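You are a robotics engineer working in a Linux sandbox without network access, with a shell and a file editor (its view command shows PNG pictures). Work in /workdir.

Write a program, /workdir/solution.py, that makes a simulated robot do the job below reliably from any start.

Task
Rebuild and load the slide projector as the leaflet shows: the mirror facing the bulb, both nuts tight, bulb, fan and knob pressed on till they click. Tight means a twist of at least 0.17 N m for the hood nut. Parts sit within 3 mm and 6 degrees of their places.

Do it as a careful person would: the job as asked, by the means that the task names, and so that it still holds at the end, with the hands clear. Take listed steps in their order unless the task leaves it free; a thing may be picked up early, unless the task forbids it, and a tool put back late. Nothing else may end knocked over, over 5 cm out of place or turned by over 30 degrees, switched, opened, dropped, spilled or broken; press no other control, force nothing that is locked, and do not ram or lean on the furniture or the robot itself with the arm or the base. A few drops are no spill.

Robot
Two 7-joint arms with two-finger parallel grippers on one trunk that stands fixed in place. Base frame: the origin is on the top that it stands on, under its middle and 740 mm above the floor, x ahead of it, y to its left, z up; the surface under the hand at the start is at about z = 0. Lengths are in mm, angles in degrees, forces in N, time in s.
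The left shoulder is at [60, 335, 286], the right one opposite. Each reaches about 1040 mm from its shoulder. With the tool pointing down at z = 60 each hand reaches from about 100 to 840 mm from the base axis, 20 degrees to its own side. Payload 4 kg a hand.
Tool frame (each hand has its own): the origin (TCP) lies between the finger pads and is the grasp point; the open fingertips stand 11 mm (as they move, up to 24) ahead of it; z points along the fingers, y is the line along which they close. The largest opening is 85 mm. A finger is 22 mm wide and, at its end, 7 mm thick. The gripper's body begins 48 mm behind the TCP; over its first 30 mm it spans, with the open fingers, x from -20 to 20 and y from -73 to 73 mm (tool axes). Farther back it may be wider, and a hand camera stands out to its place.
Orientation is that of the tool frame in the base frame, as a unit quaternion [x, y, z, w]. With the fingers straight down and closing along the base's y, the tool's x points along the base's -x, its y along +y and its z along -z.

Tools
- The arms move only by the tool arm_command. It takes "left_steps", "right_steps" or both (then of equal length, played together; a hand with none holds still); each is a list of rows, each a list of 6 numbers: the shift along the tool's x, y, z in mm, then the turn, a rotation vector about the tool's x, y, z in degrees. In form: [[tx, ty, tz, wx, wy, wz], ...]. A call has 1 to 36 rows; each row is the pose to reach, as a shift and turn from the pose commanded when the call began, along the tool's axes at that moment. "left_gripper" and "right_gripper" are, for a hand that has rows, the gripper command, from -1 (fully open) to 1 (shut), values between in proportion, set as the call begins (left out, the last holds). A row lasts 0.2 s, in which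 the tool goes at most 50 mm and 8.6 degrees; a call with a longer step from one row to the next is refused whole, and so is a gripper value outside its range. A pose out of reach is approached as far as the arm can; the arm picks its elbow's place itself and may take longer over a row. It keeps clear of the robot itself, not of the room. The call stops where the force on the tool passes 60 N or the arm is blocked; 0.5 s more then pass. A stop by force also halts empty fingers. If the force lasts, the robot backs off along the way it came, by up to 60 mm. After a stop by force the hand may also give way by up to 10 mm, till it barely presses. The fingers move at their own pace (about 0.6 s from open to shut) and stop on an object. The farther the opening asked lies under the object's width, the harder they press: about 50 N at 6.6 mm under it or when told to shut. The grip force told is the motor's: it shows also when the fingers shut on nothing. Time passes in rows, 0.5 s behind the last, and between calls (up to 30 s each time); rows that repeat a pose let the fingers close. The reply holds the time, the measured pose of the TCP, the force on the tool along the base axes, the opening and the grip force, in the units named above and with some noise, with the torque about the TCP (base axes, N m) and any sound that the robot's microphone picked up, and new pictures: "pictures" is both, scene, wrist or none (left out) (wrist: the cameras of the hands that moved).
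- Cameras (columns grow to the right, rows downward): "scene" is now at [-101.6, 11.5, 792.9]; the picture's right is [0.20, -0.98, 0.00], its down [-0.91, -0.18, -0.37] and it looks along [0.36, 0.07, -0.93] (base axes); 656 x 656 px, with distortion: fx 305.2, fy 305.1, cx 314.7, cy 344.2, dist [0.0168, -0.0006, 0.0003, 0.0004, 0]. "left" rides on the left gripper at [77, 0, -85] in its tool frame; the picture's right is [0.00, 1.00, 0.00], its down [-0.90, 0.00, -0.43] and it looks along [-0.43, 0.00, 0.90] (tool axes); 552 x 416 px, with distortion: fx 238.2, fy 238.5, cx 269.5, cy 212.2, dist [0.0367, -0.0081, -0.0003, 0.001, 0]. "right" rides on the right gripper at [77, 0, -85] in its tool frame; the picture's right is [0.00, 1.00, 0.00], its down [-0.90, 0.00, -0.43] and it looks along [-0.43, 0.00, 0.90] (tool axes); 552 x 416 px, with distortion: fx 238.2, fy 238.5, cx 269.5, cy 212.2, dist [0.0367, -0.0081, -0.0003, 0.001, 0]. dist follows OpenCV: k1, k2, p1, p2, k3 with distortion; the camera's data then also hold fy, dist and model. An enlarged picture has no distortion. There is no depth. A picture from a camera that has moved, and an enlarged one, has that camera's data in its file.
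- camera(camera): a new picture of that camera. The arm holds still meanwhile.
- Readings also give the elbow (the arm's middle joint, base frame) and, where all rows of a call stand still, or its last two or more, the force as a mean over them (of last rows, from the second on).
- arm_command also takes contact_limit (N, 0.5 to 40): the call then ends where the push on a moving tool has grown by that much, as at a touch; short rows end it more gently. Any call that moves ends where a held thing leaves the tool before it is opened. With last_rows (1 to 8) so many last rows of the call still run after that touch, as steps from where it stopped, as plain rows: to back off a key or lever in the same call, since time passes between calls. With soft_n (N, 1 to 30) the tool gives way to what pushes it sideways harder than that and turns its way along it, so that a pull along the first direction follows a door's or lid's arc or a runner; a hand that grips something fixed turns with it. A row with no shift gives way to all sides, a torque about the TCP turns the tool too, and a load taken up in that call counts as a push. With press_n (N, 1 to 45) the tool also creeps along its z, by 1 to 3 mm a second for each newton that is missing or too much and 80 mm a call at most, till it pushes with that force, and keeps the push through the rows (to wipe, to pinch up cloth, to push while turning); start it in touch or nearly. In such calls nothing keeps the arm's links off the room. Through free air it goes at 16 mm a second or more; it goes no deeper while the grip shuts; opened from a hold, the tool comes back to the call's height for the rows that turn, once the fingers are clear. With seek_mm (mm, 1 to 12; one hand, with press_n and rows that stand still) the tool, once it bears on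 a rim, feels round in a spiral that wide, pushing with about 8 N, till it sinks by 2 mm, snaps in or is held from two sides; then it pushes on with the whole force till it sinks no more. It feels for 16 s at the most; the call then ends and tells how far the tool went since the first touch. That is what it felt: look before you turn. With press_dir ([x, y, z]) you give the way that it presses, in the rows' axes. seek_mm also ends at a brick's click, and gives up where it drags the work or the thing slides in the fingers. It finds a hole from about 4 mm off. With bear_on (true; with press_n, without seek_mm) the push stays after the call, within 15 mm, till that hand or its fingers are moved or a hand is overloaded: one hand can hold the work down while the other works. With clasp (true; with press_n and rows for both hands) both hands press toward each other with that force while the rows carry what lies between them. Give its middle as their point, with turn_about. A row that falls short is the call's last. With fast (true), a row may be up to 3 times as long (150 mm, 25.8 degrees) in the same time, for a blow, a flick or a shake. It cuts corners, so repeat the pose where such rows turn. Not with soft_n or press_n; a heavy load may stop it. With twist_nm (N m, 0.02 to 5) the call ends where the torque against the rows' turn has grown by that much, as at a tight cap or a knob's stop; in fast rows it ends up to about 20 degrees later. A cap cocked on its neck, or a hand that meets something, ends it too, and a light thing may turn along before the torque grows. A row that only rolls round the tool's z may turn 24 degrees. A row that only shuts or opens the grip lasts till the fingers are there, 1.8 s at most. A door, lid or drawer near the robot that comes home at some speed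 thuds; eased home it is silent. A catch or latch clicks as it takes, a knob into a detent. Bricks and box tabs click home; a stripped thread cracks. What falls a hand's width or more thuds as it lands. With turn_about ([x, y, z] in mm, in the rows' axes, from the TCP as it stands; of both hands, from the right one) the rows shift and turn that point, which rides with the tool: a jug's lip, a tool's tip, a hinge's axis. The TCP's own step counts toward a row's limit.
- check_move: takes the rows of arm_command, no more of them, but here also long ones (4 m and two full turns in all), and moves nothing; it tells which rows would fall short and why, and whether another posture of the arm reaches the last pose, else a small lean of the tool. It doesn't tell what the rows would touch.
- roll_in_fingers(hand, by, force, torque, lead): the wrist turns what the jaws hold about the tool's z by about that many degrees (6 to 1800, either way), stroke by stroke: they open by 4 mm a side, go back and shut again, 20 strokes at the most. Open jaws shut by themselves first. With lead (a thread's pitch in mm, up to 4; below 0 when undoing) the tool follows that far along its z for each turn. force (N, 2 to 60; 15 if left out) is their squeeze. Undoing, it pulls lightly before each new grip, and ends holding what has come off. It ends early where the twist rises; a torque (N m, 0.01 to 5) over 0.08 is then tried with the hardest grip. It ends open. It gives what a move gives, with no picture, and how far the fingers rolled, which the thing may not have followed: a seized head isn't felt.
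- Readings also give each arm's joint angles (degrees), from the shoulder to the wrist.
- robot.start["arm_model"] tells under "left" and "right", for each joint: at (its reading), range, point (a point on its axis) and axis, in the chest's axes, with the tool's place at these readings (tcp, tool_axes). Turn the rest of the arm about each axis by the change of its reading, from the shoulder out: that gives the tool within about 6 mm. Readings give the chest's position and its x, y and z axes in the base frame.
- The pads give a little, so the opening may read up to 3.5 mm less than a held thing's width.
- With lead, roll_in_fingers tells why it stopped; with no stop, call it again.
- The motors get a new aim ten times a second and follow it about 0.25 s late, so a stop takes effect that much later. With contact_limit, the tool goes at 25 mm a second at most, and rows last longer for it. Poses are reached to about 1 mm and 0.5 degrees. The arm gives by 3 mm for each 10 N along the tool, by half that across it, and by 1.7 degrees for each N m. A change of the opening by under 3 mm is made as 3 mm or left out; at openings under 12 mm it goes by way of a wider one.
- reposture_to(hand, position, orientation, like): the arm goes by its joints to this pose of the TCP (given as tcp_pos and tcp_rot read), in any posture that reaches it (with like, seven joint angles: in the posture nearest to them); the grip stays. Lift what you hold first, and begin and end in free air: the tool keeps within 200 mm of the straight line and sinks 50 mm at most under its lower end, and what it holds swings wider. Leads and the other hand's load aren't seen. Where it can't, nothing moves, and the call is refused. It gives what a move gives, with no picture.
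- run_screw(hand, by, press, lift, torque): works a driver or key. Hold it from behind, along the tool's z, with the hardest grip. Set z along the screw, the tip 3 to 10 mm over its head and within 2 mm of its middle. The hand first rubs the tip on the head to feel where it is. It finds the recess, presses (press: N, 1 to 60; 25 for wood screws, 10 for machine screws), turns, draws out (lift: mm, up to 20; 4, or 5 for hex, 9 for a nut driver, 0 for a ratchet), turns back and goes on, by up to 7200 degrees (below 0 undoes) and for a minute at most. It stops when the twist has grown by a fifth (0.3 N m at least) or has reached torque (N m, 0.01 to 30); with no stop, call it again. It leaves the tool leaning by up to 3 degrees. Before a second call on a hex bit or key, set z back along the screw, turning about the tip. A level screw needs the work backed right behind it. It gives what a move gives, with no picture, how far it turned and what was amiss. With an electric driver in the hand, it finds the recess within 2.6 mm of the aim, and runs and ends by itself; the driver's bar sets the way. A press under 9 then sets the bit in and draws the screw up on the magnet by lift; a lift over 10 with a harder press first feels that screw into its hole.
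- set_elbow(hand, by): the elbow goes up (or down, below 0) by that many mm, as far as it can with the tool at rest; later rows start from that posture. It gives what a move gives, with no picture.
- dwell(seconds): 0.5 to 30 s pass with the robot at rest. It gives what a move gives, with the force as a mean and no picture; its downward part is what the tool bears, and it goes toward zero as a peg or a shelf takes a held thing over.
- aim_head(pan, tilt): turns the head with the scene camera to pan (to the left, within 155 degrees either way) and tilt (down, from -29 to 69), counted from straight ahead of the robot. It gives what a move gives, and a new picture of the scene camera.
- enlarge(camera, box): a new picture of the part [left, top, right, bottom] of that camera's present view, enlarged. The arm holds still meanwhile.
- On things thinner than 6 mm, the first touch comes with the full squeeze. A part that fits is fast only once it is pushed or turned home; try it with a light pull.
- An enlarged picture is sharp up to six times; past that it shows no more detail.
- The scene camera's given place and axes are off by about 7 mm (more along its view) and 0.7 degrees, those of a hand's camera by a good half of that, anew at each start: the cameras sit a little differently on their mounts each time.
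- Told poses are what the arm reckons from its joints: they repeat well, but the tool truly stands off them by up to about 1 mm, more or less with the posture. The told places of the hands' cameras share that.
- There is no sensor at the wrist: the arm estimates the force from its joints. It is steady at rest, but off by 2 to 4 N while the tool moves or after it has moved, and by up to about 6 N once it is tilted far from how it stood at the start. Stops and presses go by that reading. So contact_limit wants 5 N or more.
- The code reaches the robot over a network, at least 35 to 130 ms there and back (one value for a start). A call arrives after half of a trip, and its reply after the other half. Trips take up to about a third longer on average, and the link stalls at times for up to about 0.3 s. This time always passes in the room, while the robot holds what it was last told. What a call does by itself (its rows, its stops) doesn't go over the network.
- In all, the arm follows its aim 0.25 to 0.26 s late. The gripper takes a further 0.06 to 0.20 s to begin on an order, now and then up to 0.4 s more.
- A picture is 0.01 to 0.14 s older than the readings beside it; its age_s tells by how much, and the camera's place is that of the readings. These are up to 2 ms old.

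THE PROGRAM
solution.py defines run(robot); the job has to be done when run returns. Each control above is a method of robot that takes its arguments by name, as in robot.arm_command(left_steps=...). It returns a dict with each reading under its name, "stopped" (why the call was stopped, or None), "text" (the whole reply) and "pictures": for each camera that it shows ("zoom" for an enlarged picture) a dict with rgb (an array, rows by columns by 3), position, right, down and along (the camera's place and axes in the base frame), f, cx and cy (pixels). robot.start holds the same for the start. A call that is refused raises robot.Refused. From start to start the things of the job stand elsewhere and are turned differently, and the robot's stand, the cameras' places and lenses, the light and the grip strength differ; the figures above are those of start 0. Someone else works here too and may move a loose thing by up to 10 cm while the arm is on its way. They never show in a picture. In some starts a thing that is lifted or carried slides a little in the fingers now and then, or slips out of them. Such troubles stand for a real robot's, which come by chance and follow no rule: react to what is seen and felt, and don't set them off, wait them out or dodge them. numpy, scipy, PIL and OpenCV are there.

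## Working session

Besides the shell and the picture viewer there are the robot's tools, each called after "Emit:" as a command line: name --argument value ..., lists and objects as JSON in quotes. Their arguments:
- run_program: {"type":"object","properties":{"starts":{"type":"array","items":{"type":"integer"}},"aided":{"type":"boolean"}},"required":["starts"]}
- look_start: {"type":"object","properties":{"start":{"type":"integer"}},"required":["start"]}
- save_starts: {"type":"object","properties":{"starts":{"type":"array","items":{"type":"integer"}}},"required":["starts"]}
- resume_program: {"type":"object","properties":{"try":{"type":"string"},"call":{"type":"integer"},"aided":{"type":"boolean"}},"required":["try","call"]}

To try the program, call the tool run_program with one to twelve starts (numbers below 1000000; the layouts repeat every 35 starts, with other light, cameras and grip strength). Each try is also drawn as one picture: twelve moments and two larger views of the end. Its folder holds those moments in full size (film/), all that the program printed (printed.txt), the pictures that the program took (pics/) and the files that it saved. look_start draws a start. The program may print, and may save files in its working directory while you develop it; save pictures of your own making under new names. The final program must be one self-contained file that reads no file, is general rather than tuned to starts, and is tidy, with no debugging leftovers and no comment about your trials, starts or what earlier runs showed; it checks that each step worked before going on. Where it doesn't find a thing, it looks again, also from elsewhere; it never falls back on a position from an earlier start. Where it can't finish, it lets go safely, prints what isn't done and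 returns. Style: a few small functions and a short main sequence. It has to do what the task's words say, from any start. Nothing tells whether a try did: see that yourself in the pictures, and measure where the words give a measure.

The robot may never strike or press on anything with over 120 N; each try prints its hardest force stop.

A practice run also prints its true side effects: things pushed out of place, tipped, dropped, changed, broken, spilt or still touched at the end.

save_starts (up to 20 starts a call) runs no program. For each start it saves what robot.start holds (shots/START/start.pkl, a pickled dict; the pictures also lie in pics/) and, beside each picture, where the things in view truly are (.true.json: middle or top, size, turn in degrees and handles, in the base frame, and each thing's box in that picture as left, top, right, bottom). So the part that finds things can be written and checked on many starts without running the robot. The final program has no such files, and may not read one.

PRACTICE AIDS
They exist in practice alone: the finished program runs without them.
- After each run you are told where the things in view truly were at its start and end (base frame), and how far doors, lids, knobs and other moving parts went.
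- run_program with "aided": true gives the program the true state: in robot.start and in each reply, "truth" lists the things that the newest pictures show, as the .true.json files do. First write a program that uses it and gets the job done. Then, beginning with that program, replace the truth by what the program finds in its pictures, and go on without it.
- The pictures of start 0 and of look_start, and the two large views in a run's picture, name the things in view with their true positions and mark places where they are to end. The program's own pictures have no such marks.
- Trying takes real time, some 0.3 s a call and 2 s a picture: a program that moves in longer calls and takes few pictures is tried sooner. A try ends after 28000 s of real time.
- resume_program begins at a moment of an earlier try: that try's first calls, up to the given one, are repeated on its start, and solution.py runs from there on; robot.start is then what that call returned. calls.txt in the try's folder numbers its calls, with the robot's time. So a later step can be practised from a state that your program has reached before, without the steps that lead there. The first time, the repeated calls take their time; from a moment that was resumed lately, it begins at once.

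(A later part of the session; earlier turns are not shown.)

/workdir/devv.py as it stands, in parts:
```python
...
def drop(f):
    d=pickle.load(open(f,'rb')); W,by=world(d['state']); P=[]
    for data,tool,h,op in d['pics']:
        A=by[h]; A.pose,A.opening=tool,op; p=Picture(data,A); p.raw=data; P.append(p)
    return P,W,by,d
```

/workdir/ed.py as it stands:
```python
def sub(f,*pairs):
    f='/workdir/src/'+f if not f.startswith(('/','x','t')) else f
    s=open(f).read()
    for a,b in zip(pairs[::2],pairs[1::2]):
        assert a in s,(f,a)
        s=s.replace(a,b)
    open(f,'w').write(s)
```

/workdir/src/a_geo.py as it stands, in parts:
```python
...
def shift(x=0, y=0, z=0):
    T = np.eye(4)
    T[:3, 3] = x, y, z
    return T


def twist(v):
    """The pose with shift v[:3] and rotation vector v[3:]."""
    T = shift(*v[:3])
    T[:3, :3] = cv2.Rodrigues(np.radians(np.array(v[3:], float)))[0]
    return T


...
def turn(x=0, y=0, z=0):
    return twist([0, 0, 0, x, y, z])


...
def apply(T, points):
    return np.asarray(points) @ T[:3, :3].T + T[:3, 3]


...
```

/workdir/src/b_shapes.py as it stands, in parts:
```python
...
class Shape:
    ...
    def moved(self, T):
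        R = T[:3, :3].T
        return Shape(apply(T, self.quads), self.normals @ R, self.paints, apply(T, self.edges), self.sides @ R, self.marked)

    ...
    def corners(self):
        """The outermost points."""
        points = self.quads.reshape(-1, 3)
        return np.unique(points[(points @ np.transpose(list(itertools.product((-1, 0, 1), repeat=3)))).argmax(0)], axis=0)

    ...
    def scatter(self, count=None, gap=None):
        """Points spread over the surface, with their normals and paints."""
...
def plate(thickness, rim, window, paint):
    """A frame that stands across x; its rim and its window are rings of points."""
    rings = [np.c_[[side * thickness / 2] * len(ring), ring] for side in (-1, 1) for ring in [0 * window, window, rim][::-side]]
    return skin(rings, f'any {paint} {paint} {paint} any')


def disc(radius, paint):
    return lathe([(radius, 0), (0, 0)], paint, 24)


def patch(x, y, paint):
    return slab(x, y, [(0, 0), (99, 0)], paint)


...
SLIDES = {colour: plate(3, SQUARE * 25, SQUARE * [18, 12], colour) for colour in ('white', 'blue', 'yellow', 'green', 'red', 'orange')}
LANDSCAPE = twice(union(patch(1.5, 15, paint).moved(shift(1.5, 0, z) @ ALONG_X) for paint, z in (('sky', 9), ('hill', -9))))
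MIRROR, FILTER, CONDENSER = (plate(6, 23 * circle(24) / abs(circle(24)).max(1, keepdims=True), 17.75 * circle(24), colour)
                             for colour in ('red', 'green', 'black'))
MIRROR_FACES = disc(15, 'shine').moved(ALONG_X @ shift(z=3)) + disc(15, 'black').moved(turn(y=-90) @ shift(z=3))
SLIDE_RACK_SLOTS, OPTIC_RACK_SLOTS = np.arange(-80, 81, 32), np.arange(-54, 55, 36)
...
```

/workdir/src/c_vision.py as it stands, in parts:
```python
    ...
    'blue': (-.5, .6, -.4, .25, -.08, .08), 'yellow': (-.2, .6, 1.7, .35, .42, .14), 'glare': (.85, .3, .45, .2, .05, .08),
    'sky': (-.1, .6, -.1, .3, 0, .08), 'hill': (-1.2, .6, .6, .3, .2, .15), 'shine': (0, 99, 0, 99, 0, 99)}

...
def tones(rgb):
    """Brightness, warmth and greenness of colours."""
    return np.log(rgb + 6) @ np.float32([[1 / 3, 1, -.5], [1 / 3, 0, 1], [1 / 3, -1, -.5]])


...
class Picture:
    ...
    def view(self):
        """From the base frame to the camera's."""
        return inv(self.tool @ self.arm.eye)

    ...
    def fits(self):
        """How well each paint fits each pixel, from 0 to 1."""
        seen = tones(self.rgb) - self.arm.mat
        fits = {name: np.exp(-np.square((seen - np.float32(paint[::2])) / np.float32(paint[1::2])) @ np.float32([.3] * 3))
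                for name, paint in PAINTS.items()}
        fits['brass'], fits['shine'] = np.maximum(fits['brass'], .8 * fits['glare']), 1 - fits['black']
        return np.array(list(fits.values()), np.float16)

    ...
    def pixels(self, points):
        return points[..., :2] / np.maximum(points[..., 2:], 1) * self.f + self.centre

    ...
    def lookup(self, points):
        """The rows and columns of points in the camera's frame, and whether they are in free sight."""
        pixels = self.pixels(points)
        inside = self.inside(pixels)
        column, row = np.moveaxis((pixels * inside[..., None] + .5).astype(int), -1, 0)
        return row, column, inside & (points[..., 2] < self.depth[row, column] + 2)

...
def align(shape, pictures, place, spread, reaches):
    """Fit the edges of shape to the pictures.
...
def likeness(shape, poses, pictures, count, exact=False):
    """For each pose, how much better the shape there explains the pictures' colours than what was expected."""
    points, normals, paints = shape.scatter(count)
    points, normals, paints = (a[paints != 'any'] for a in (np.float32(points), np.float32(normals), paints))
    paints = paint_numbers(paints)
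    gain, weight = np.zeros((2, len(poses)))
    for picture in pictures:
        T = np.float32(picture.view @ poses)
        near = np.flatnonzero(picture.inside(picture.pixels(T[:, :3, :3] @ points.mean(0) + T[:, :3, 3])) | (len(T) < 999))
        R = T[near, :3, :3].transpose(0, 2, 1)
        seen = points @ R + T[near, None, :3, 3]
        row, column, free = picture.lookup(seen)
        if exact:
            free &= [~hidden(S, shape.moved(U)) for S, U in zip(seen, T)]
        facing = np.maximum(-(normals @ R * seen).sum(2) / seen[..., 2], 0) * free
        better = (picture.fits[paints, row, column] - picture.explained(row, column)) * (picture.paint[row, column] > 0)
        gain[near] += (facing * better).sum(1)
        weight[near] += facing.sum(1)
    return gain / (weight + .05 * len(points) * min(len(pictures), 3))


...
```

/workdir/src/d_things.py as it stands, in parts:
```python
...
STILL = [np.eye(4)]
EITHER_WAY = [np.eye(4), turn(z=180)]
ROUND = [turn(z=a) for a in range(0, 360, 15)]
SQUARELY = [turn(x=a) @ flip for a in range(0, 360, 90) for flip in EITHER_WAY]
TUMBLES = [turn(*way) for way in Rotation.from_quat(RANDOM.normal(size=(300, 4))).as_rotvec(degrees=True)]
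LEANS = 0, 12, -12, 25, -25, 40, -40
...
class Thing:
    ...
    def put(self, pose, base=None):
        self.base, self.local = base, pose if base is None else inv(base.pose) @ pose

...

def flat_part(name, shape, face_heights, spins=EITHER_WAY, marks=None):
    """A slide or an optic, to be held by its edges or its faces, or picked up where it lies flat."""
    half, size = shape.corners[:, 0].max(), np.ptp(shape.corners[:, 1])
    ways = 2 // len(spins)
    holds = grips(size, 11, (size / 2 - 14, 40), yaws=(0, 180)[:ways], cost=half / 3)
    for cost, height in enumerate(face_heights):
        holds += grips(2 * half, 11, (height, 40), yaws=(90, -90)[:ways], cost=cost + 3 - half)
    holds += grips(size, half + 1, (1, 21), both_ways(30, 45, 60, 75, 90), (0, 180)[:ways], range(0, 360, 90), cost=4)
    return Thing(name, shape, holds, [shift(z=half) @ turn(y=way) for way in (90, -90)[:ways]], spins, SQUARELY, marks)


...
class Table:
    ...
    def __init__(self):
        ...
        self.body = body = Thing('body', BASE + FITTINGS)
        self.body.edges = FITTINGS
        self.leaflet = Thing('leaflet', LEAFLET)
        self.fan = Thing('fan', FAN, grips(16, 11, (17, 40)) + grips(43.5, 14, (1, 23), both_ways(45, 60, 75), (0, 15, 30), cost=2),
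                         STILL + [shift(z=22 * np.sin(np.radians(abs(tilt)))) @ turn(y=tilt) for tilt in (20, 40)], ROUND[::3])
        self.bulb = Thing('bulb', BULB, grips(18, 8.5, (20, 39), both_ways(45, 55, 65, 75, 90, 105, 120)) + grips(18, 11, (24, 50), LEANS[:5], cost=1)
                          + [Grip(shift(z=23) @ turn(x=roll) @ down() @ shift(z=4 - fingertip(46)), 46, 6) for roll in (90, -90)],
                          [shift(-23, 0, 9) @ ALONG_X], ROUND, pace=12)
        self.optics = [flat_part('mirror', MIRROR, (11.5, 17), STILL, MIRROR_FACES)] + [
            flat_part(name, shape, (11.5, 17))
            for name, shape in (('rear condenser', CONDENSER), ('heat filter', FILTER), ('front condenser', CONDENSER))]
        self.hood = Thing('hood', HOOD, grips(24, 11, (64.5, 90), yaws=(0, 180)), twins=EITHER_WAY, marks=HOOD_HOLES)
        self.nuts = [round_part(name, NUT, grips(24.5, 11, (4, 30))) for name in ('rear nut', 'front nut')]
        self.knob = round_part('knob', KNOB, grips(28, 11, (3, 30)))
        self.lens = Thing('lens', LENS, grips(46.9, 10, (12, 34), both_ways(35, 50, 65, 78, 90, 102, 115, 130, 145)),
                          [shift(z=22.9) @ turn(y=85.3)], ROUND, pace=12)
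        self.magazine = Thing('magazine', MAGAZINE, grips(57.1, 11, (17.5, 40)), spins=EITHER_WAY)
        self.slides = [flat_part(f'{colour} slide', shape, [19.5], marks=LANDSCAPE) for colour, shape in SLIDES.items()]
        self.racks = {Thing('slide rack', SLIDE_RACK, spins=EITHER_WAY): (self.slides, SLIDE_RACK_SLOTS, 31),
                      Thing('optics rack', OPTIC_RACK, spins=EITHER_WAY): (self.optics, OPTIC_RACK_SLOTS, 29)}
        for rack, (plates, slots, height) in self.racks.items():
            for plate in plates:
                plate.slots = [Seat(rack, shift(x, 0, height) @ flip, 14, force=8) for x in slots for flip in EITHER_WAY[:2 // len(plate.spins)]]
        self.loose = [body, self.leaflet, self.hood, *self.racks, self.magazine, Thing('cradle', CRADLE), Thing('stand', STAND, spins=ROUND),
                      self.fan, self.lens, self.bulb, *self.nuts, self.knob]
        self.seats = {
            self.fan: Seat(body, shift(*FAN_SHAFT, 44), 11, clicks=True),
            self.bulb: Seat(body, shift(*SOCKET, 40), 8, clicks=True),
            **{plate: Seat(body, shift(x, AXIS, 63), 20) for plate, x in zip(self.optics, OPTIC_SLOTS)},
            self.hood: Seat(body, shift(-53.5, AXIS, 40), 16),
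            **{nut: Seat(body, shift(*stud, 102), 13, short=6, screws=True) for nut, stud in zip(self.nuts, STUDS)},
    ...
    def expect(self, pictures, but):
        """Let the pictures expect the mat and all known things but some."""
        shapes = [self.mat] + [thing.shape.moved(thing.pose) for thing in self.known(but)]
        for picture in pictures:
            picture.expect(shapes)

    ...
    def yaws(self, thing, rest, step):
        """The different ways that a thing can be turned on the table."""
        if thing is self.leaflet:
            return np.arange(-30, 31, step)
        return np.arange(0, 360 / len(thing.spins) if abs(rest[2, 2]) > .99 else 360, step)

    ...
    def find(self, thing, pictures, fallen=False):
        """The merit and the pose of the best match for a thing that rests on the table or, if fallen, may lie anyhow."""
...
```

```bash
cd /workdir; python3 - <<'E'
from ed import sub
sub('d_things.py',
"""SQUARELY = [turn(x=a) @ flip for a in range(0, 360, 90) for flip in EITHER_WAY]
""","""ROLLS = [turn(x=a) for a in range(0, 360, 90)]
SQUARELY = [roll @ flip for roll in ROLLS for flip in EITHER_WAY]
""",
"""def flat_part(name, shape, face_heights, spins=EITHER_WAY, marks=None):
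    \"\"\"A slide or an optic, to be held by its edges or its faces, or picked up where it lies flat.\"\"\"
    half, size = shape.corners[:, 0].max(), np.ptp(shape.corners[:, 1])
    ways = 2 // len(spins)
""","""def flat_part(name, shape, face_heights, spins, marks=None):
    \"\"\"A slide or an optic, to be held by its edges or its faces, or picked up where it lies flat.\"\"\"
    half, size = shape.corners[:, 0].max(), np.ptp(shape.corners[:, 1])
    ways, rolls = 2 if spins is ROLLS else 1, range(0, 360, 90) if spins is EITHER_WAY else [0]
""",
"(0, 180)[:ways], range(0, 360, 90), cost=4)","(0, 180)[:ways], rolls, cost=4)",
"flat_part('mirror', MIRROR, (11.5, 17), STILL, MIRROR_FACES)","flat_part('mirror', MIRROR, (11.5, 17), ROLLS, MIRROR_FACES)",
"flat_part(name, shape, (11.5, 17))","flat_part(name, shape, (11.5, 17), SQUARELY)",
"[19.5], marks=LANDSCAPE)","[19.5], EITHER_WAY, LANDSCAPE)",
"EITHER_WAY[:2 // len(plate.spins)]","EITHER_WAY[:len(plate.rests)]",
"return np.arange(0, 360 / len(thing.spins) if abs(rest[2, 2]) > .99 else 360, step)",
"return np.arange(0, 360 / sum(rest[2, :3] @ spin[:3, :3] @ rest[2, :3] > .9999 for spin in thing.spins), step)",
)
sub('c_vision.py',
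"/ seen[..., 2], 0) * free","/ np.maximum(seen[..., 2], 1), 0) * free",
"""        fits = {name: np.exp(-np.square((seen - np.float32(paint[::2])) / np.float32(paint[1::2])) @ np.float32([.3] * 3))
""","""        seen[..., 0] = np.maximum(seen[..., 0], -1.3)
        fits = {name: np.exp(-np.square((seen - np.float32(paint[::2])) / np.float32(paint[1::2])) @ np.float32([.3] * 3))
""")
E
cat > t27.py <<'E'
# mirror facing on all recorded mirror views
import sys; from devv import *
tiles=[]
for f in sorted(glob.glob('runs/022_start*/dbg/*_mirror.pkl'))+glob.glob('runs/021_start*/drop_mirror*.pkl'):
    if 'refit' in f: continue
    P,W,by,d=drop(f); m=by['mirror']
    if 'pose' not in d: m.put(W.find(m,P,True)[1]); d['pose']=m.pose
    pose=d['pose']
    tr=[t for t in d['truth'] or [] if 'mirror' in t['name']]
    W.expect(P,[m])
    r=likeness(MIRROR_FACES,pose@EITHER_WAY,P,200)
    # stats of visible face
    st=[]
    for p in P:
        pts,n,pa=MIRROR_FACES.scatter(400); T=p.view@pose; seen=apply(T,pts); row,col,free=p.lookup(seen)
        ok=free&((n@T[:3,:3].T*seen).sum(1)<0)
        if ok.sum()>10:
            t=tones(p.rgb)[row[ok],col[ok]]-p.arm.mat
            st.append(f"{pa[ok][0]} n{ok.sum()} cos{-(n[ok][0]@T[:3,:3].T@seen[ok][0])/norm(seen[ok][0]):.2f} m{t.mean(0)} s{t.std(0)}")
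    print(f.split('start')[1][:-4].replace('/dbg',''),r,'yaw %.0f up %.1f'%(np.degrees(np.arctan2(pose[1,0],pose[0,0])),pose[2,0]),[(t['yaw'],t['tilt']) for t in tr],*['\n      '+s for s in st])
E
OMP_NUM_THREADS=1 python3 t27.py
```

```text
35/001_locate_mirror [0.24 0.39] yaw -92 up -0.0 [(-91.0, 0)] 
      shine n189 cos0.09 m[-1.43  1.57  0.1 ] s[0.17 0.09 0.09] 
      black n197 cos0.58 m[-1.86  0.7   0.01] s[0.18 0.06 0.03] 
      black n200 cos0.38 m[-1.56  0.69  0.01] s[0.2  0.08 0.03]
35/014_held_mirror [0.91 0.  ] yaw 124 up 1.0 [(-14.0, 90)] 
      shine n200 cos0.99 m[-0.84  0.29  0.22] s[0.02 0.02 0.01]
35/015_locate_mirror [0.52 0.06] yaw -92 up 0.0 [(-91.0, 0)] 
      black n200 cos0.20 m[-1.43  0.86  0.03] s[0.14 0.09 0.03] 
      shine n185 cos0.54 m[-1.03  1.35  0.13] s[0.23 0.11 0.03] 
      shine n185 cos0.19 m[-1.12  1.39  0.12] s[0.22 0.09 0.04]
35/017_held_mirror [0.   0.91] yaw -175 up -1.0 [(-79.0, 90)] 
      black n200 cos1.00 m[-0.71  0.27  0.23] s[0.04 0.02 0.02]
35/018_locate_mirror [0.45 0.01] yaw -91 up 0.0 [(-90.0, 0)] 
      black n200 cos0.20 m[-1.42  0.9   0.04] s[0.15 0.11 0.04] 
      shine n184 cos0.58 m[-0.88  1.31  0.12] s[0.29 0.13 0.03] 
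      shine n184 cos0.20 m[-1.23  1.41  0.12] s[0.29 0.11 0.04]
35/020_held_mirror [0.45 0.43] yaw -17 up -1.0 [(-76.0, 90)] 
      black n200 cos0.98 m[-0.43  0.36 -0.  ] s[0.07 0.01 0.01]
35/021_held_mirror [0.32 0.56] yaw 12 up -1.0 [(-125.0, 90)] 
      black n200 cos0.98 m[-0.28  0.35 -0.  ] s[0.07 0.01 0.  ]
35/022_locate_mirror [0.72 0.15] yaw -4 up -1.0 [(-179.0, 90)] 
      black n200 cos1.00 m[-0.62  0.34 -0.01] s[0.02 0.01 0.01] 
      black n200 cos0.81 m[-0.84  0.36 -0.01] s[0.02 0.01 0.01] 
      black n200 cos0.82 m[-0.83  0.35 -0.01] s[0.02 0.01 0.01]
35/024_held_mirror [0.75 0.09] yaw -139 up 0.0 [(-139.0, 90)] 
      black n200 cos0.90 m[-1.31  0.41 -0.02] s[0.05 0.03 0.02]
35/026_held_mirror [0.64 0.25] yaw -139 up -0.0 [(-139.0, 90)] 
      black n200 cos0.90 m[-1.32  0.5  -0.03] s[0.03 0.04 0.02]
35/028_inspect_mirror [0.48 0.38] yaw -139 up 0.0 [(-139.0, 90)] 
      black n200 cos0.68 m[-1.39  0.6  -0.02] s[0.04 0.02 0.02]
36/003_locate_mirror [0.57 0.13] yaw -96 up -0.0 [(-96.0, 0)] 
      black n196 cos0.45 m[-1.88  0.7   0.01] s[0.18 0.05 0.02] 
      shine n199 cos0.35 m[-1.24  1.41  0.13] s[0.2  0.07 0.02] 
      shine n200 cos0.43 m[-1.25  1.43  0.14] s[0.23 0.08 0.02]
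36/020_held_mirror [0.   0.91] yaw 34 up -1.0 [(164.0, 90)] 
      black n200 cos1.00 m[-0.87  0.27  0.24] s[0.04 0.02 0.02]
36/021_locate_mirror [0.08 0.59] yaw 85 up 0.0 [(-95.0, 0)] 
      shine n198 cos0.25 m[-1.68  0.86  0.02] s[0.2  0.09 0.02] 
      black n200 cos0.49 m[-1.09  1.38  0.12] s[0.22 0.1  0.02] 
      black n200 cos0.41 m[-1.29  1.46  0.14] s[0.19 0.06 0.02]
36/023_held_mirror [0.77 0.12] yaw -114 up -1.0 [(12.0, 89)] 
      black n200 cos0.98 m[-0.79  0.36 -0.01] s[0.04 0.01 0.01]
36/024_held_mirror [0.79 0.1 ] yaw -124 up -1.0 [(39.0, 88)] 
      black n200 cos0.98 m[-0.82  0.36 -0.01] s[0.04 0.01 0.01]
36/025_locate_mirror [0.75 0.14] yaw -101 up -1.0 [(-121.0, 90)] 
      black n200 cos0.99 m[-0.77  0.36 -0.01] s[0.02 0.01 0.01] 
      black n200 cos0.81 m[-0.75  0.36 -0.01] s[0.01 0.01 0.01] 
      black n200 cos0.81 m[-0.76  0.37 -0.01] s[0.02 0.01 0.01]
36/027_held_mirror [0.39 0.03] yaw -95 up -0.0 [(-95.0, 180)] 
      black n200 cos1.00 m[-1.69  0.37  0.  ] s[0.15 0.02 0.02]
36/029_held_mirror [0.29 0.23] yaw -95 up 0.0 [(-95.0, 180)] 
      black n166 cos1.00 m[-1.82  0.51  0.05] s[0.16 0.05 0.04]
36/032_held_mirror [0.57 0.25] yaw -89 up 0.0 [(-88.0, 179)] 
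      black n200 cos0.52 m[-1.24  0.54 -0.02] s[0.04 0.04 0.03]
36/034_held_mirror [0.43 0.38] yaw -89 up -0.0 [(-89.0, 179)] 
      black n200 cos0.52 m[-1.3   0.58 -0.04] s[0.04 0.04 0.03]
36/036_inspect_mirror [0.37 0.42] yaw -89 up 0.0 [(-89.0, 180)] 
      black n200 cos0.36 m[-1.42  0.63 -0.02] s[0.05 0.04 0.02]
37/001_locate_mirror [0.54 0.12] yaw -80 up -0.0 [(-80.0, 0)] 
      shine n200 cos0.32 m[-1.26  1.47  0.15] s[0.13 0.05 0.02] 
      black n195 cos0.27 m[-1.61  0.79  0.  ] s[0.18 0.08 0.02] 
      shine n200 cos0.28 m[-1.16  1.4   0.13] s[0.24 0.09 0.02]
37/018_held_mirror [0.48 0.43] yaw -89 up 1.0 [(139.0, 91)] 
      shine n200 cos0.97 m[-0.52  0.51  0.01] s[0.35 0.03 0.01]
37/019_locate_mirror [0.34 0.21] yaw -79 up -0.0 [(-80.0, 0)] 
      shine n200 cos0.24 m[-1.33  1.46  0.14] s[0.16 0.06 0.03] 
      black n196 cos0.27 m[-1.6   0.8   0.01] s[0.17 0.09 0.03] 
      black n169 cos0.00 m[-0.78  1.33 -0.35] s[0.04 0.01 0.01]
37/021_held_mirror [0.53 0.36] yaw -89 up 1.0 [(171.0, 90)] 
      shine n200 cos0.97 m[-0.45  0.52  0.01] s[0.31 0.02 0.  ]
37/022_locate_mirror [0.34 0.21] yaw -80 up -0.0 [(-80.0, 0)] 
      shine n200 cos0.25 m[-1.31  1.46  0.14] s[0.17 0.06 0.03] 
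      black n196 cos0.27 m[-1.61  0.8   0.  ] s[0.18 0.08 0.03] 
      black n67 cos0.00 m[-1.33  1.52 -0.38] s[0.19 0.03 0.03]
37/024_held_mirror [0.33 0.57] yaw 90 up 1.0 [(154.0, 90)] 
      shine n200 cos0.96 m[-0.73  0.49  0.01] s[0.34 0.03 0.01]
37/025_locate_mirror [0.21 0.34] yaw 101 up 0.0 [(-80.0, 0)] 
      black n200 cos0.26 m[-1.28  1.47  0.15] s[0.14 0.05 0.03] 
      shine n196 cos0.27 m[-1.55  0.79  0.01] s[0.18 0.09 0.02] 
      shine n199 cos0.01 m[-1.5   1.62 -0.31] s[0.13 0.06 0.06]
37/026_locate_mirror [0.59 0.05] yaw -80 up -0.0 [(-80.0, 0)] 
      black n197 cos0.08 m[-1.43  0.96 -0.03] s[0.06 0.1  0.04] 
      shine n200 cos0.17 m[-1.36  1.42  0.13] s[0.25 0.1  0.03] 
      shine n199 cos0.39 m[-1.39  1.43  0.14] s[0.16 0.07 0.02]
37/028_held_mirror [0. 0.] yaw -94 up -0.0 [(-95.0, 90)]
37/030_held_mirror [0. 0.] yaw -95 up -0.0 [(-96.0, 90)]
37/032_inspect_mirror [0. 0.] yaw -95 up 0.0 [(-95.0, 90)]
38/001_locate_mirror [0.41 0.14] yaw 88 up 0.0 [(-92.0, 0)] 
      shine n199 cos0.08 m[-1.38  0.99  0.  ] s[0.11 0.07 0.04] 
      shine n199 cos0.01 m[-0.85  1.21 -0.27] s[0.22 0.09 0.03] 
      shine n195 cos0.51 m[-2.06  0.69  0.01] s[0.18 0.05 0.03]
38/018_held_mirror [0.91 0.  ] yaw -120 up 1.0 [(-21.0, 90)] 
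      shine n200 cos1.00 m[-0.82  0.26  0.25] s[0.03 0.02 0.01]
38/019_locate_mirror [0.23 0.34] yaw 88 up 0.0 [(-92.0, 0)] 
      shine n199 cos0.28 m[-1.56  0.78  0.01] s[0.16 0.1  0.03] 
      black n196 cos0.47 m[-0.96  1.32  0.13] s[0.25 0.09 0.02] 
      shine n199 cos0.26 m[-1.47  0.78  0.03] s[0.15 0.1  0.03]
38/021_held_mirror [0.45 0.46] yaw 59 up 1.0 [(148.0, 90)] 
      shine n200 cos0.95 m[-0.56  0.51  0.01] s[0.27 0.02 0.01]
38/022_locate_mirror [0.4  0.21] yaw 89 up 0.0 [(-91.0, 0)] 
      black n200 cos0.03 m[-1.43  1.64 -0.17] s[0.25 0.12 0.06] 
      shine n199 cos0.29 m[-1.63  0.74  0.01] s[0.18 0.1  0.03] 
      shine n198 cos0.55 m[-1.9   0.68  0.01] s[0.18 0.07 0.03]
38/024_held_mirror [0.2  0.68] yaw 59 up 1.0 [(-11.0, 90)] 
      shine n200 cos1.00 m[-0.68  0.36 -0.01] s[0.05 0.01 0.01]
38/025_held_mirror [0.23 0.65] yaw 94 up 1.0 [(50.0, 88)] 
      shine n200 cos1.00 m[-0.65  0.36 -0.01] s[0.05 0.01 0.01]
38/026_locate_mirror [0.08 0.8 ] yaw -141 up 1.0 [(-41.0, 90)] 
      shine n200 cos1.00 m[-0.89  0.34 -0.01] s[0.02 0.01 0.01] 
      shine n200 cos0.81 m[-0.82  0.36 -0.01] s[0.01 0.01 0.01] 
      shine n200 cos0.83 m[-0.82  0.35 -0.01] s[0.01 0.01 0.01]
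38/028_held_mirror [0.04 0.63] yaw 84 up -0.0 [(-97.0, 180)] 
      shine n200 cos0.85 m[-1.42  0.4   0.  ] s[0.06 0.02 0.01]
38/030_held_mirror [0.08 0.68] yaw 84 up 0.0 [(-96.0, 180)] 
      shine n200 cos0.85 m[-1.54  0.41  0.  ] s[0.05 0.02 0.01]
38/032_inspect_mirror [0.16 0.56] yaw 84 up -0.0 [(-96.0, 180)] 
      shine n89 cos0.65 m[-1.46  0.47  0.02] s[0.07 0.02 0.01]
45/drop_mirror0 [0.23 0.33] yaw -122 up -0.0 [(-122.0, 0)] 
      shine n200 cos0.34 m[-1.14  1.39  0.13] s[0.29 0.1  0.03] 
      black n197 cos0.36 m[-1.65  0.81 -0.  ] s[0.14 0.08 0.03] 
      black n196 cos0.39 m[-1.82  0.83  0.01] s[0.15 0.07 0.03]
45/drop_mirror [-0.    0.41] yaw -50 up -0.2 [(130.0, 8)] 
      black n200 cos0.11 m[-0.82  1.22  0.02] s[0.16 0.24 0.07] 
      black n200 cos0.15 m[-0.6   0.06 -0.02] s[0.07 0.12 0.04] 
      shine n121 cos0.36 m[-1.46  0.35 -0.02] s[0.4  0.07 0.03]
9/drop_mirror0 [0.57 0.17] yaw -80 up -0.0 [(-79.0, 0)] 
      shine n198 cos0.55 m[-1.23  1.47  0.16] s[0.19 0.08 0.03] 
      black n194 cos0.53 m[-1.99  0.64 -0.01] s[0.13 0.06 0.03] 
      shine n199 cos0.12 m[-1.32  1.51  0.13] s[0.17 0.08 0.05]
46/drop_mirror0 [0.44 0.16] yaw -93 up -0.0 [(-93.0, 0)] 
      black n199 cos0.38 m[-1.65  0.78  0.03] s[0.2  0.09 0.03] 
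      shine n195 cos0.46 m[-1.06  1.36  0.13] s[0.2  0.08 0.02] 
      shine n199 cos0.09 m[-1.31  1.48  0.11] s[0.18 0.08 0.06]
46/drop_mirror [0.59 0.28] yaw 118 up -1.0 [(-21.0, 90)] 
      black n200 cos0.78 m[-0.23  0.36 -0.01] s[0.02 0.01 0.01] 
      black n200 cos0.92 m[-0.88  0.37 -0.01] s[0.02 0.01 0.01] 
      black n200 cos0.81 m[-0.71  0.36 -0.01] s[0.02 0.02 0.01]
6/drop_mirror0 [-0.01  0.66] yaw 109 up -0.1 [(-73.0, 0)] 
      shine n200 cos0.01 m[-0.6   1.24 -0.23] s[0.09 0.06 0.03] 
      black n200 cos0.07 m[-1.64  1.02 -0.07] s[0.32 0.21 0.08] 
      black n200 cos0.56 m[-1.18  1.45  0.14] s[0.23 0.11 0.04]
7/drop_mirror0 [0.37 0.29] yaw -75 up -0.0 [(-75.0, 0)] 
      shine n199 cos0.39 m[-1.18  1.46  0.15] s[0.16 0.06 0.02] 
      black n194 cos0.39 m[-1.66  0.73  0.03] s[0.19 0.07 0.03] 
      black n194 cos0.35 m[-1.61  0.72  0.02] s[0.16 0.06 0.02]
40/drop_mirror0 [0.34 0.23] yaw -112 up -0.0 [(-112.0, 0)] 
      black n198 cos0.46 m[-1.82  0.77  0.03] s[0.17 0.06 0.02] 
      shine n199 cos0.41 m[-1.2   1.37  0.13] s[0.26 0.1  0.02] 
      black n200 cos0.03 m[-1.12  1.15 -0.16] s[0.15 0.08 0.05]
40/drop_mirror [0.19 0.36] yaw -112 up -0.0 [(-112.0, 0)] 
      shine n197 cos0.23 m[-1.2   1.36  0.12] s[0.25 0.09 0.03] 
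      black n199 cos0.25 m[-1.58  0.83  0.01] s[0.14 0.1  0.03] 
      black n197 cos0.47 m[-2.02  0.79  0.02] s[0.17 0.05 0.02]
0/drop_mirror0 [0.37 0.26] yaw 88 up -0.0 [(-91.0, 0)] 
      black n198 cos0.15 m[-1.38  1.47  0.12] s[0.15 0.08 0.05] 
      shine n199 cos0.48 m[-1.78  0.67  0.01] s[0.19 0.07 0.03] 
      shine n199 cos0.31 m[-1.61  0.76  0.02] s[0.22 0.1  0.03]
8/drop_mirror0 [0.12 0.59] yaw 110 up 0.0 [(-71.0, 0)] 
      black n200 cos0.07 m[-1.59  1.6  -0.01] s[0.19 0.15 0.09] 
      black n200 cos0.51 m[-1.35  1.49  0.14] s[0.21 0.11 0.03] 
      shine n191 cos0.30 m[-1.71  0.64  0.01] s[0.16 0.08 0.04]
```

```bash
cd /workdir; cat > t28.py <<'E'
import sys; from devv import *
tiles=[]
for f in [sorted(glob.glob(f'runs/022_start{s}/dbg/*review*.pkl'))[0] for s in (35,36,37,38)]+[glob.glob(f'runs/022_start{s}/dbg/{n:03d}*.pkl')[0] for s,n in ((37,18),(37,24),(38,21),(35,1))]:
    P,W,by,d=drop(f); m=by['mirror']; pose=m.pose if d['pose'] is None else d['pose']
    W.expect(P,[m]); st=[]
    for p in P:
        pts,n,pa=MIRROR_FACES.scatter(400); T=p.view@pose; seen=apply(T,pts); row,col,free=p.lookup(seen)
        ok=free&((n@T[:3,:3].T*seen).sum(1)<0)
        c=p.pixels(T[:3,3]).astype(int); im=cv2.copyMakeBorder(p.raw['rgb'][...,::-1],80,80,80,80,0)
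        tiles.append(cv2.resize(im[c[1]+20:c[1]+140,c[0]+20:c[0]+140],(300,300),interpolation=cv2.INTER_CUBIC))
        if ok.sum()>10:
            t=tones(p.rgb)[row[ok],col[ok]]-p.arm.mat
            st.append(f"{pa[ok][0]} n{ok.sum()} cos{-(n[ok][0]@T[:3,:3].T@seen[ok][0])/norm(seen[ok][0]):.2f} m{t.mean(0)} s{t.std(0)}")
    print(f,*['\n      '+s for s in st])
cv2.imwrite('tmp/m.jpg',np.vstack([np.hstack(tiles[i:i+6]) for i in range(0,18,6)]))
E
OMP_NUM_THREADS=1 python3 t28.py
```

```text
runs/022_start35/dbg/055_review_.pkl 
      shine n200 cos0.19 m[0.12 0.55 0.03] s[0.09 0.02 0.01] 
      shine n155 cos0.61 m[-0.18  0.58  0.04] s[0.17 0.03 0.01] 
      shine n148 cos0.64 m[0.2  0.51 0.03] s[0.06 0.02 0.01]
runs/022_start36/dbg/055_review_.pkl 
      shine n200 cos0.32 m[-0.15  0.54  0.03] s[0.15 0.02 0.01] 
      black n200 cos0.10 m[-0.99  0.75 -0.04] s[0.05 0.07 0.03] 
      shine n200 cos0.42 m[-0.35  0.56  0.03] s[0.12 0.06 0.02]
runs/022_start37/dbg/065_review_.pkl 
      shine n200 cos0.21 m[-0.    0.56  0.03] s[0.17 0.03 0.01] 
      black n200 cos0.22 m[-1.02  0.68 -0.01] s[0.05 0.05 0.01] 
      shine n86 cos0.68 m[-0.16  0.57  0.03] s[0.23 0.03 0.01]
runs/022_start38/dbg/051_review_.pkl 
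      shine n200 cos0.18 m[-0.8   0.56  0.01] s[0.04 0.05 0.02] 
      black n200 cos0.30 m[-0.25  0.57  0.04] s[0.17 0.03 0.01] 
      shine n200 cos0.22 m[-0.92  0.53  0.01] s[0.04 0.04 0.02]
runs/022_start37/dbg/018_held_mirror.pkl 
      shine n200 cos0.97 m[-0.52  0.51  0.01] s[0.35 0.03 0.01]
runs/022_start37/dbg/024_held_mirror.pkl 
      shine n200 cos0.96 m[-0.73  0.49  0.01] s[0.34 0.03 0.01]
runs/022_start38/dbg/021_held_mirror.pkl 
      shine n200 cos0.95 m[-0.56  0.51  0.01] s[0.27 0.02 0.01]
runs/022_start35/dbg/001_locate_mirror.pkl 
      shine n189 cos0.09 m[-1.43  1.57  0.1 ] s[0.17 0.09 0.09] 
      black n197 cos0.58 m[-1.86  0.7   0.01] s[0.18 0.06 0.03] 
      black n200 cos0.38 m[-1.56  0.69  0.01] s[0.2  0.08 0.03]
```

View /workdir/tmp/m.jpg

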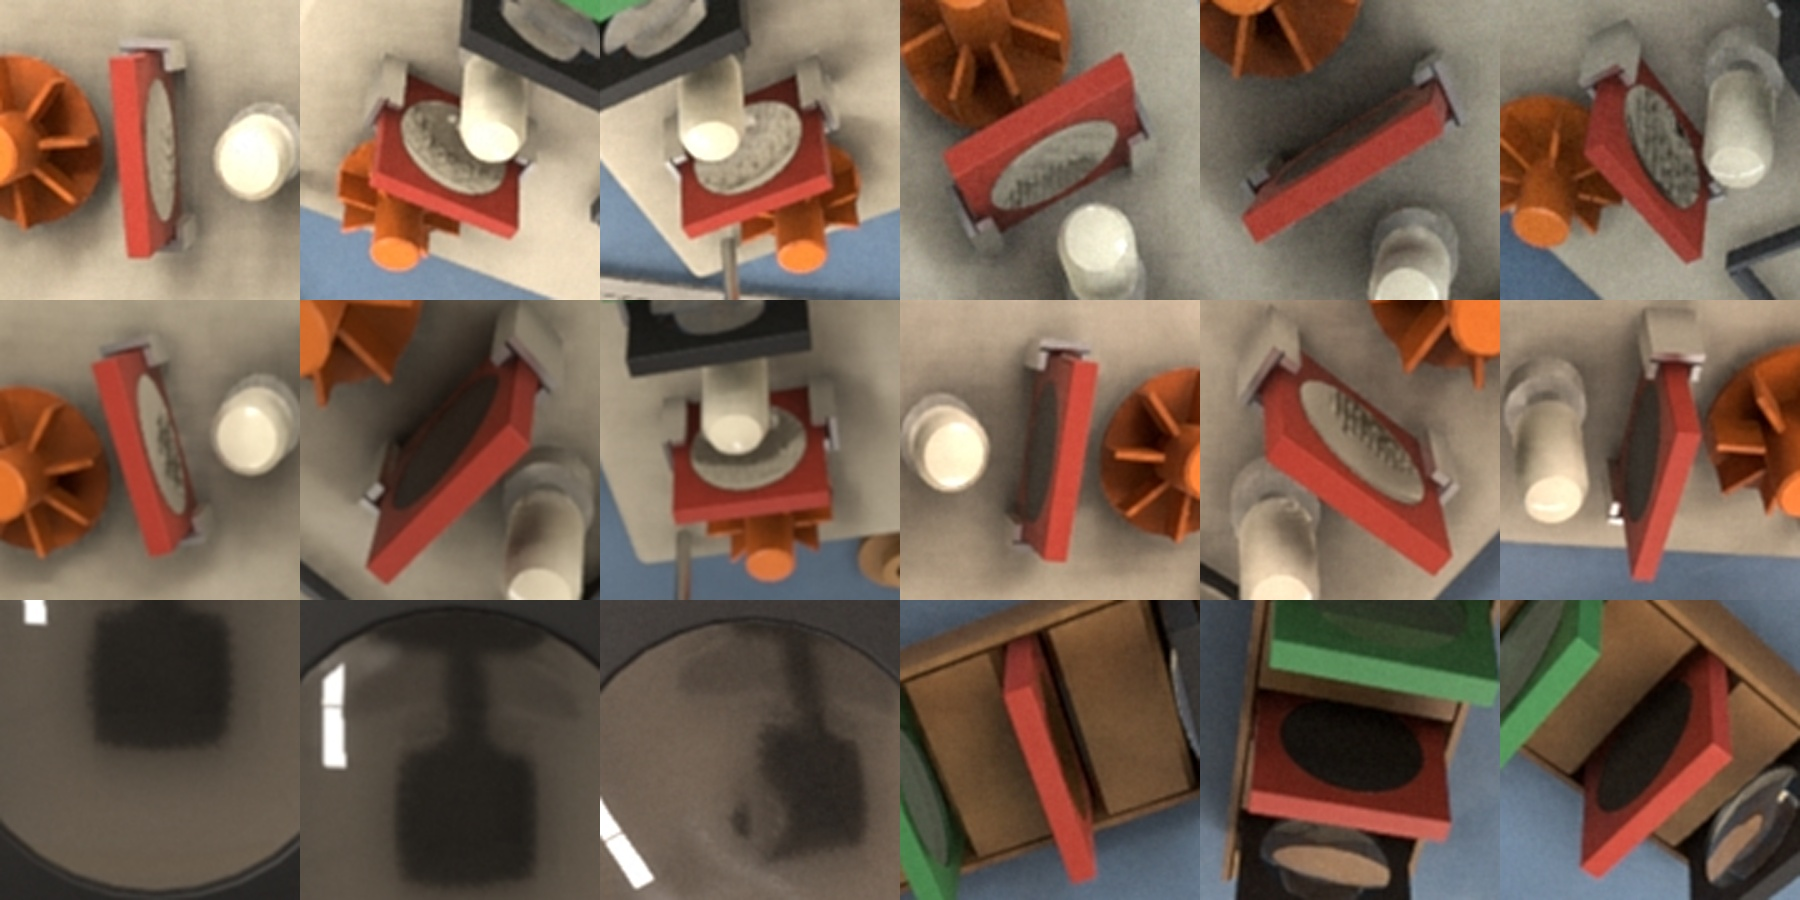

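```bash
cd /workdir; python3 - <<'E'
from ed import sub
sub('c_vision.py',
"'hill': (-1.2, .6, .6, .3, .2, .15), 'shine'","'hill': (-1.2, .6, .6, .3, .2, .15), 'dull': (-1.2, .45, .55, .3, 0, .06),\n    'shine'",
"1 - fits['black']","1 - fits['dull']")
sub('b_shapes.py',"disc(15, 'black').moved(turn(y=-90)","disc(15, 'dull').moved(turn(y=-90)",
"patch(1.5, 15, paint).moved(shift(1.5, 0, z)","patch(2.5, 18, paint).moved(shift(1.5, 0, z)","(('sky', 9), ('hill', -9))","(('sky', 9.5), ('hill', -9.5))")
E
cat > t27.py <<'E'
# marks on all recorded views
import sys; from devv import *
def rate(m,pose,P):
    tw=pose@m.twins
    return likeness(m.marks,tw,P,200), np.array([align(m.marks,P,lambda x,p:p.view@T@twist([*x,0,0,0]),[1]*3,(2,1.5))[2] for T in tw])
key=sys.argv[1]
for f in sorted(glob.glob(f'runs/022_start*/dbg/*locate_*{key}.pkl'))+sorted(glob.glob(f'runs/022_start*/dbg/*review*.pkl'))+glob.glob(f'runs/021_start*/drop_*{key}*.pkl'):
    P,W,by,d=drop(f); name=[n for n in by if key in n and n.replace(' ','_') in f or n==key or key=='slide' and n=='blue slide' and 'review' in f]
    if not name: continue
    m=by[name[0]]
    if 'pose' not in d: m.put(W.find(m,P,True)[1]); d['pose']=m.pose
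    pose=m.pose if d['pose'] is None else d['pose']
    tr=[t for t in d['truth'] or [] if name[0].replace(' slide',' photo') in t['name']]
    W.expect(P,[m]); a,b=rate(m,pose,P)
    k=(a+b).argmax(); best_=pose@m.twins[k]
    n=2 if key!='slide' else 8
    print(f.split('start')[1][:-4].replace('/dbg',''),a[:n],b[:n],'yaw %.0f tilt %.0f'%(np.degrees(np.arctan2(best_[1,0],best_[0,0])),np.degrees(np.arccos(best_[2,2].clip(-1,1)))),[(t['yaw'],t['tilt']) for t in tr],flush=True)
E
(OMP_NUM_THREADS=1 python3 t27.py mirror > tmp/a.txt &  OMP_NUM_THREADS=1 python3 t27.py hood > tmp/b.txt; OMP_NUM_THREADS=1 python3 t27.py slide > tmp/c.txt; wait); cat tmp/a.txt tmp/b.txt tmp/c.txt
```

```text
35/001_locate_mirror [0.6  0.04] [0.21 0.2 ] yaw -92 tilt 90 [(-91.0, 0)]
35/015_locate_mirror [ 0.59 -0.01] [0.22 0.18] yaw -92 tilt 0 [(-91.0, 0)]
35/018_locate_mirror [ 0.5  -0.04] [0.27 0.24] yaw -91 tilt 180 [(-90.0, 0)]
35/022_locate_mirror [0.56 0.32] [0.14 0.14] yaw -4 tilt 90 [(-179.0, 90)]
36/003_locate_mirror [ 0.71 -0.01] [0.06 0.21] yaw -96 tilt 90 [(-96.0, 0)]
36/021_locate_mirror [0.01 0.66] [0.3  0.05] yaw -95 tilt 179 [(-95.0, 0)]
36/025_locate_mirror [0.58 0.3 ] [0.1  0.11] yaw -101 tilt 90 [(-121.0, 90)]
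37/001_locate_mirror [0.65 0.01] [0.3  0.29] yaw -80 tilt 90 [(-80.0, 0)]
37/019_locate_mirror [0.51 0.04] [0.31 0.3 ] yaw -79 tilt 90 [(-80.0, 0)]
37/022_locate_mirror [0.52 0.04] [0.37 0.36] yaw -80 tilt 90 [(-80.0, 0)]
37/025_locate_mirror [0.04 0.52] [0.41 0.4 ] yaw -79 tilt 90 [(-80.0, 0)]
37/026_locate_mirror [0.62 0.02] [0.24 0.26] yaw -80 tilt 180 [(-80.0, 0)]
38/001_locate_mirror [0.09 0.46] [0.36 0.35] yaw -92 tilt 180 [(-92.0, 0)]
38/019_locate_mirror [0.02 0.55] [0.36 0.37] yaw -92 tilt 90 [(-92.0, 0)]
38/022_locate_mirror [0.05 0.57] [0.15 0.15] yaw -91 tilt 90 [(-91.0, 0)]
38/026_locate_mirror [0.25 0.63] [0. 0.] yaw 39 tilt 90 [(-41.0, 90)]
35/055_review_ [ 0.26 -0.35] [0.38 0.41] yaw -139 tilt 90 [(-139.0, 90)]
35/148_review_ [0. 0.] [0 0] yaw -139 tilt 0 [(-139.0, 90)]
36/055_review_ [ 0.19 -0.18] [0.46 0.5 ] yaw -89 tilt 180 [(-89.0, 180)]
37/065_review_ [ 0.42 -0.07] [0.31 0.28] yaw -94 tilt 0 [(-95.0, 90)]
37/147_review_ [0. 0.] [0 0] yaw -94 tilt 0 [(-95.0, 90)]
38/051_review_ [-0.04  0.38] [0.45 0.45] yaw -96 tilt 0 [(-96.0, 180)]
38/133_review_ [0. 0.] [0 0] yaw 84 tilt 0 [(-96.0, 180)]
45/drop_mirror0 [0.51 0.05] [0.39 0.39] yaw -122 tilt 180 [(-122.0, 0)]
45/drop_mirror [0.02 0.39] [0.26 0.27] yaw 130 tilt 90 [(130.0, 8)]
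9/drop_mirror0 [0.72 0.01] [0.2  0.21] yaw -80 tilt 1 [(-79.0, 0)]
46/drop_mirror0 [0.59 0.02] [0.26 0.32] yaw -93 tilt 90 [(-93.0, 0)]
46/drop_mirror [0.47 0.41] [0. 0.] yaw 118 tilt 90 [(-21.0, 90)]
6/drop_mirror0 [0.03 0.62] [0.57 0.57] yaw -71 tilt 3 [(-73.0, 0)]
7/drop_mirror0 [0.62 0.03] [0.38 0.39] yaw -75 tilt 90 [(-75.0, 0)]
40/drop_mirror0 [0.54 0.04] [0.33 0.34] yaw -112 tilt 90 [(-112.0, 0)]
40/drop_mirror [0.5  0.05] [0.17 0.17] yaw -112 tilt 90 [(-112.0, 0)]
0/drop_mirror0 [0.06 0.56] [0.25 0.24] yaw -92 tilt 90 [(-91.0, 0)]
8/drop_mirror0 [0.02 0.68] [0.42 0.38] yaw -70 tilt 90 [(-71.0, 0)]
35/002_locate_hood [0.46 0.15] [0.65 0.  ] yaw 7 tilt 0 [(7.0, 0)]
36/004_locate_hood [0.37 0.24] [0.77 0.  ] yaw 96 tilt 0 [(95.0, 0)]
36/066_locate_hood [0.66 0.19] [0.83 0.  ] yaw 96 tilt 0 [(96.0, 0)]
36/077_locate_hood [0.68 0.22] [0.83 0.  ] yaw 96 tilt 0 [(96.0, 0)]
36/081_locate_hood [0.65 0.21] [0.83 0.  ] yaw 96 tilt 0 [(96.0, 0)]
36/092_locate_hood [0.64 0.22] [0.83 0.  ] yaw 96 tilt 0 [(95.0, 0)]
36/103_locate_hood [0.66 0.19] [0.83 0.  ] yaw 96 tilt 0 [(95.0, 0)]
36/114_locate_hood [0.65 0.21] [0.83 0.  ] yaw 96 tilt 0 [(95.0, 0)]
36/125_locate_hood [0.66 0.2 ] [0.83 0.  ] yaw 96 tilt 0 [(95.0, 0)]
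36/136_locate_hood [0.67 0.19] [0.83 0.  ] yaw 96 tilt 0 [(95.0, 0)]
36/140_locate_hood [0.64 0.2 ] [0.82 0.  ] yaw 96 tilt 0 [(96.0, 0)]
36/151_locate_hood [0.66 0.21] [0.82 0.  ] yaw 96 tilt 0 [(96.0, 0)]
36/162_locate_hood [0.67 0.23] [0.83 0.  ] yaw 96 tilt 0 [(96.0, 0)]
36/173_locate_hood [0.68 0.2 ] [0.83 0.  ] yaw 97 tilt 0 [(96.0, 0)]
36/184_locate_hood [0.65 0.2 ] [0.8 0. ] yaw 97 tilt 0 [(97.0, 0)]
36/186_locate_hood [0.54 0.2 ] [0.8 0. ] yaw 97 tilt 0 [(97.0, 0)]
36/197_locate_hood [0.52 0.21] [0.74 0.  ] yaw 96 tilt 0 [(96.0, 0)]
36/208_locate_hood [0.59 0.2 ] [0.83 0.  ] yaw 97 tilt 0 [(96.0, 0)]
36/219_locate_hood [0.62 0.19] [0.82 0.  ] yaw 97 tilt 0 [(97.0, 0)]
36/221_locate_hood [0.52 0.18] [0.84 0.  ] yaw 99 tilt 0 [(98.0, 0)]
36/225_locate_hood [0.47 0.22] [0.75 0.  ] yaw 98 tilt 0 [(98.0, 0)]
37/002_locate_hood [0.36 0.19] [0.77 0.  ] yaw -10 tilt 1 [(-10.0, 0)]
38/002_locate_hood [0.63 0.25] [0.84 0.  ] yaw 56 tilt 0 [(56.0, 0)]
35/055_review_ [0. 0.] [0 0] yaw 7 tilt 0 [(7.0, 0)]
35/148_review_ [0.   0.27] [0.   0.06] yaw 41 tilt 0 [(-139.0, 0)]
36/055_review_ [0. 0.] [0 0] yaw -84 tilt 0 [(95.0, 0)]
37/065_review_ [0. 0.] [0 0] yaw -10 tilt 1 [(-10.0, 0)]
37/147_review_ [0.   0.12] [0. 0.] yaw 86 tilt 0 [(-95.0, 0)]
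38/051_review_ [0. 0.] [0 0] yaw 56 tilt 0 [(56.0, 0)]
38/133_review_ [0.   0.36] [0.   0.06] yaw -96 tilt 0 [(84.0, 0)]
45/drop_hood [0.19 0.36] [0.   0.83] yaw -98 tilt 0 [(-98.0, 0)]
46/drop_hood [0.51 0.15] [0.82 0.  ] yaw -155 tilt 0 [(-155.0, 0)]
35/105_locate_white_slide [0.38 0.37 0.04 0.03 0.03 0.04 0.05 0.04] [0.5  0.5  0.14 0.14 0.51 0.51 0.13 0.13] yaw -139 tilt 0 [(41.0, 0)]
35/114_locate_blue_slide [0.41 0.41 0.08 0.06 0.04 0.05 0.06 0.07] [0.41 0.41 0.14 0.14 0.37 0.37 0.09 0.09] yaw -139 tilt 1 [(41.0, 0)]
35/123_locate_yellow_slide [0.19 0.19 0.   0.01 0.18 0.19 0.08 0.07] [0.51 0.51 0.1  0.1  0.52 0.52 0.14 0.14] yaw -140 tilt 178 [(41.0, 0)]
35/055_review_ [0. 0. 0. 0. 0. 0. 0. 0.] [0 0 0 0 0 0 0 0] yaw 103 tilt 0 [(-77.0, 0)]
35/148_review_ [ 0.1   0.1  -0.18 -0.19 -0.04 -0.04 -0.2  -0.2 ] [0.39 0.39 0.22 0.22 0.42 0.42 0.24 0.24] yaw -139 tilt 0 [(41.0, 0)]
36/055_review_ [0.37 0.37 0.19 0.19 0.01 0.01 0.23 0.23] [0.41 0.41 0.13 0.13 0.43 0.43 0.05 0.05] yaw 64 tilt 0 [(-116.0, 0)]
37/065_review_ [ 0.37  0.35  0.18  0.17 -0.   -0.01  0.27  0.26] [0.32 0.32 0.06 0.06 0.36 0.36 0.   0.  ] yaw 90 tilt 0 [(-90.0, 0)]
37/147_review_ [ 0.2   0.2  -0.07 -0.07  0.08  0.07 -0.08 -0.08] [0.39 0.39 0.4  0.4  0.42 0.42 0.39 0.39] yaw 86 tilt 0 [(-95.0, 0)]
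38/051_review_ [0.34 0.35 0.15 0.15 0.02 0.02 0.2  0.2 ] [0.31 0.31 0.12 0.12 0.32 0.32 0.1  0.1 ] yaw -75 tilt 0 [(-75.0, 0)]
38/133_review_ [ 0.16  0.16 -0.12 -0.12 -0.02 -0.03 -0.14 -0.14] [0.5  0.5  0.15 0.15 0.5  0.5  0.15 0.15] yaw 84 tilt 0 [(-96.0, 0)]
45/drop_green_slide [0.15 0.15 0.24 0.24 0.19 0.19 0.05 0.05] [0.15 0.15 0.23 0.23 0.15 0.15 0.3  0.3 ] yaw 133 tilt 90 [(0.0, 76)]
45/drop_white_slide [ 0.66  0.64  0.29  0.3  -0.01 -0.02  0.13  0.13] [0.51 0.51 0.22 0.22 0.52 0.52 0.19 0.19] yaw 137 tilt 90 [(-172.0, 90)]
45/drop_yellow_slide [0.06 0.06 0.24 0.23 0.55 0.55 0.28 0.28] [0.58 0.58 0.15 0.15 0.58 0.58 0.13 0.13] yaw -132 tilt 90 [(-74.0, 90)]
46/drop_green_slide [0.28 0.27 0.19 0.2  0.12 0.12 0.2  0.2 ] [0.61 0.61 0.29 0.29 0.61 0.61 0.28 0.28] yaw 107 tilt 0 [(-73.0, 1)]
46/drop_white_slide [0.13 0.13 0.12 0.12 0.16 0.16 0.15 0.15] [0.08 0.08 0.24 0.24 0.14 0.14 0.24 0.24] yaw -135 tilt 90 [(-22.0, 90)]
46/drop_blue_slide [0.25 0.25 0.24 0.24 0.04 0.03 0.18 0.18] [0.52 0.52 0.25 0.25 0.52 0.52 0.27 0.27] yaw -72 tilt 8 [(-73.0, 6)]
46/drop_yellow_slide [ 0.3   0.29  0.19  0.19 -0.07 -0.05  0.13  0.12] [0.49 0.49 0.1  0.1  0.45 0.45 0.09 0.09] yaw 163 tilt 91 [(-53.0, 90)]
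```

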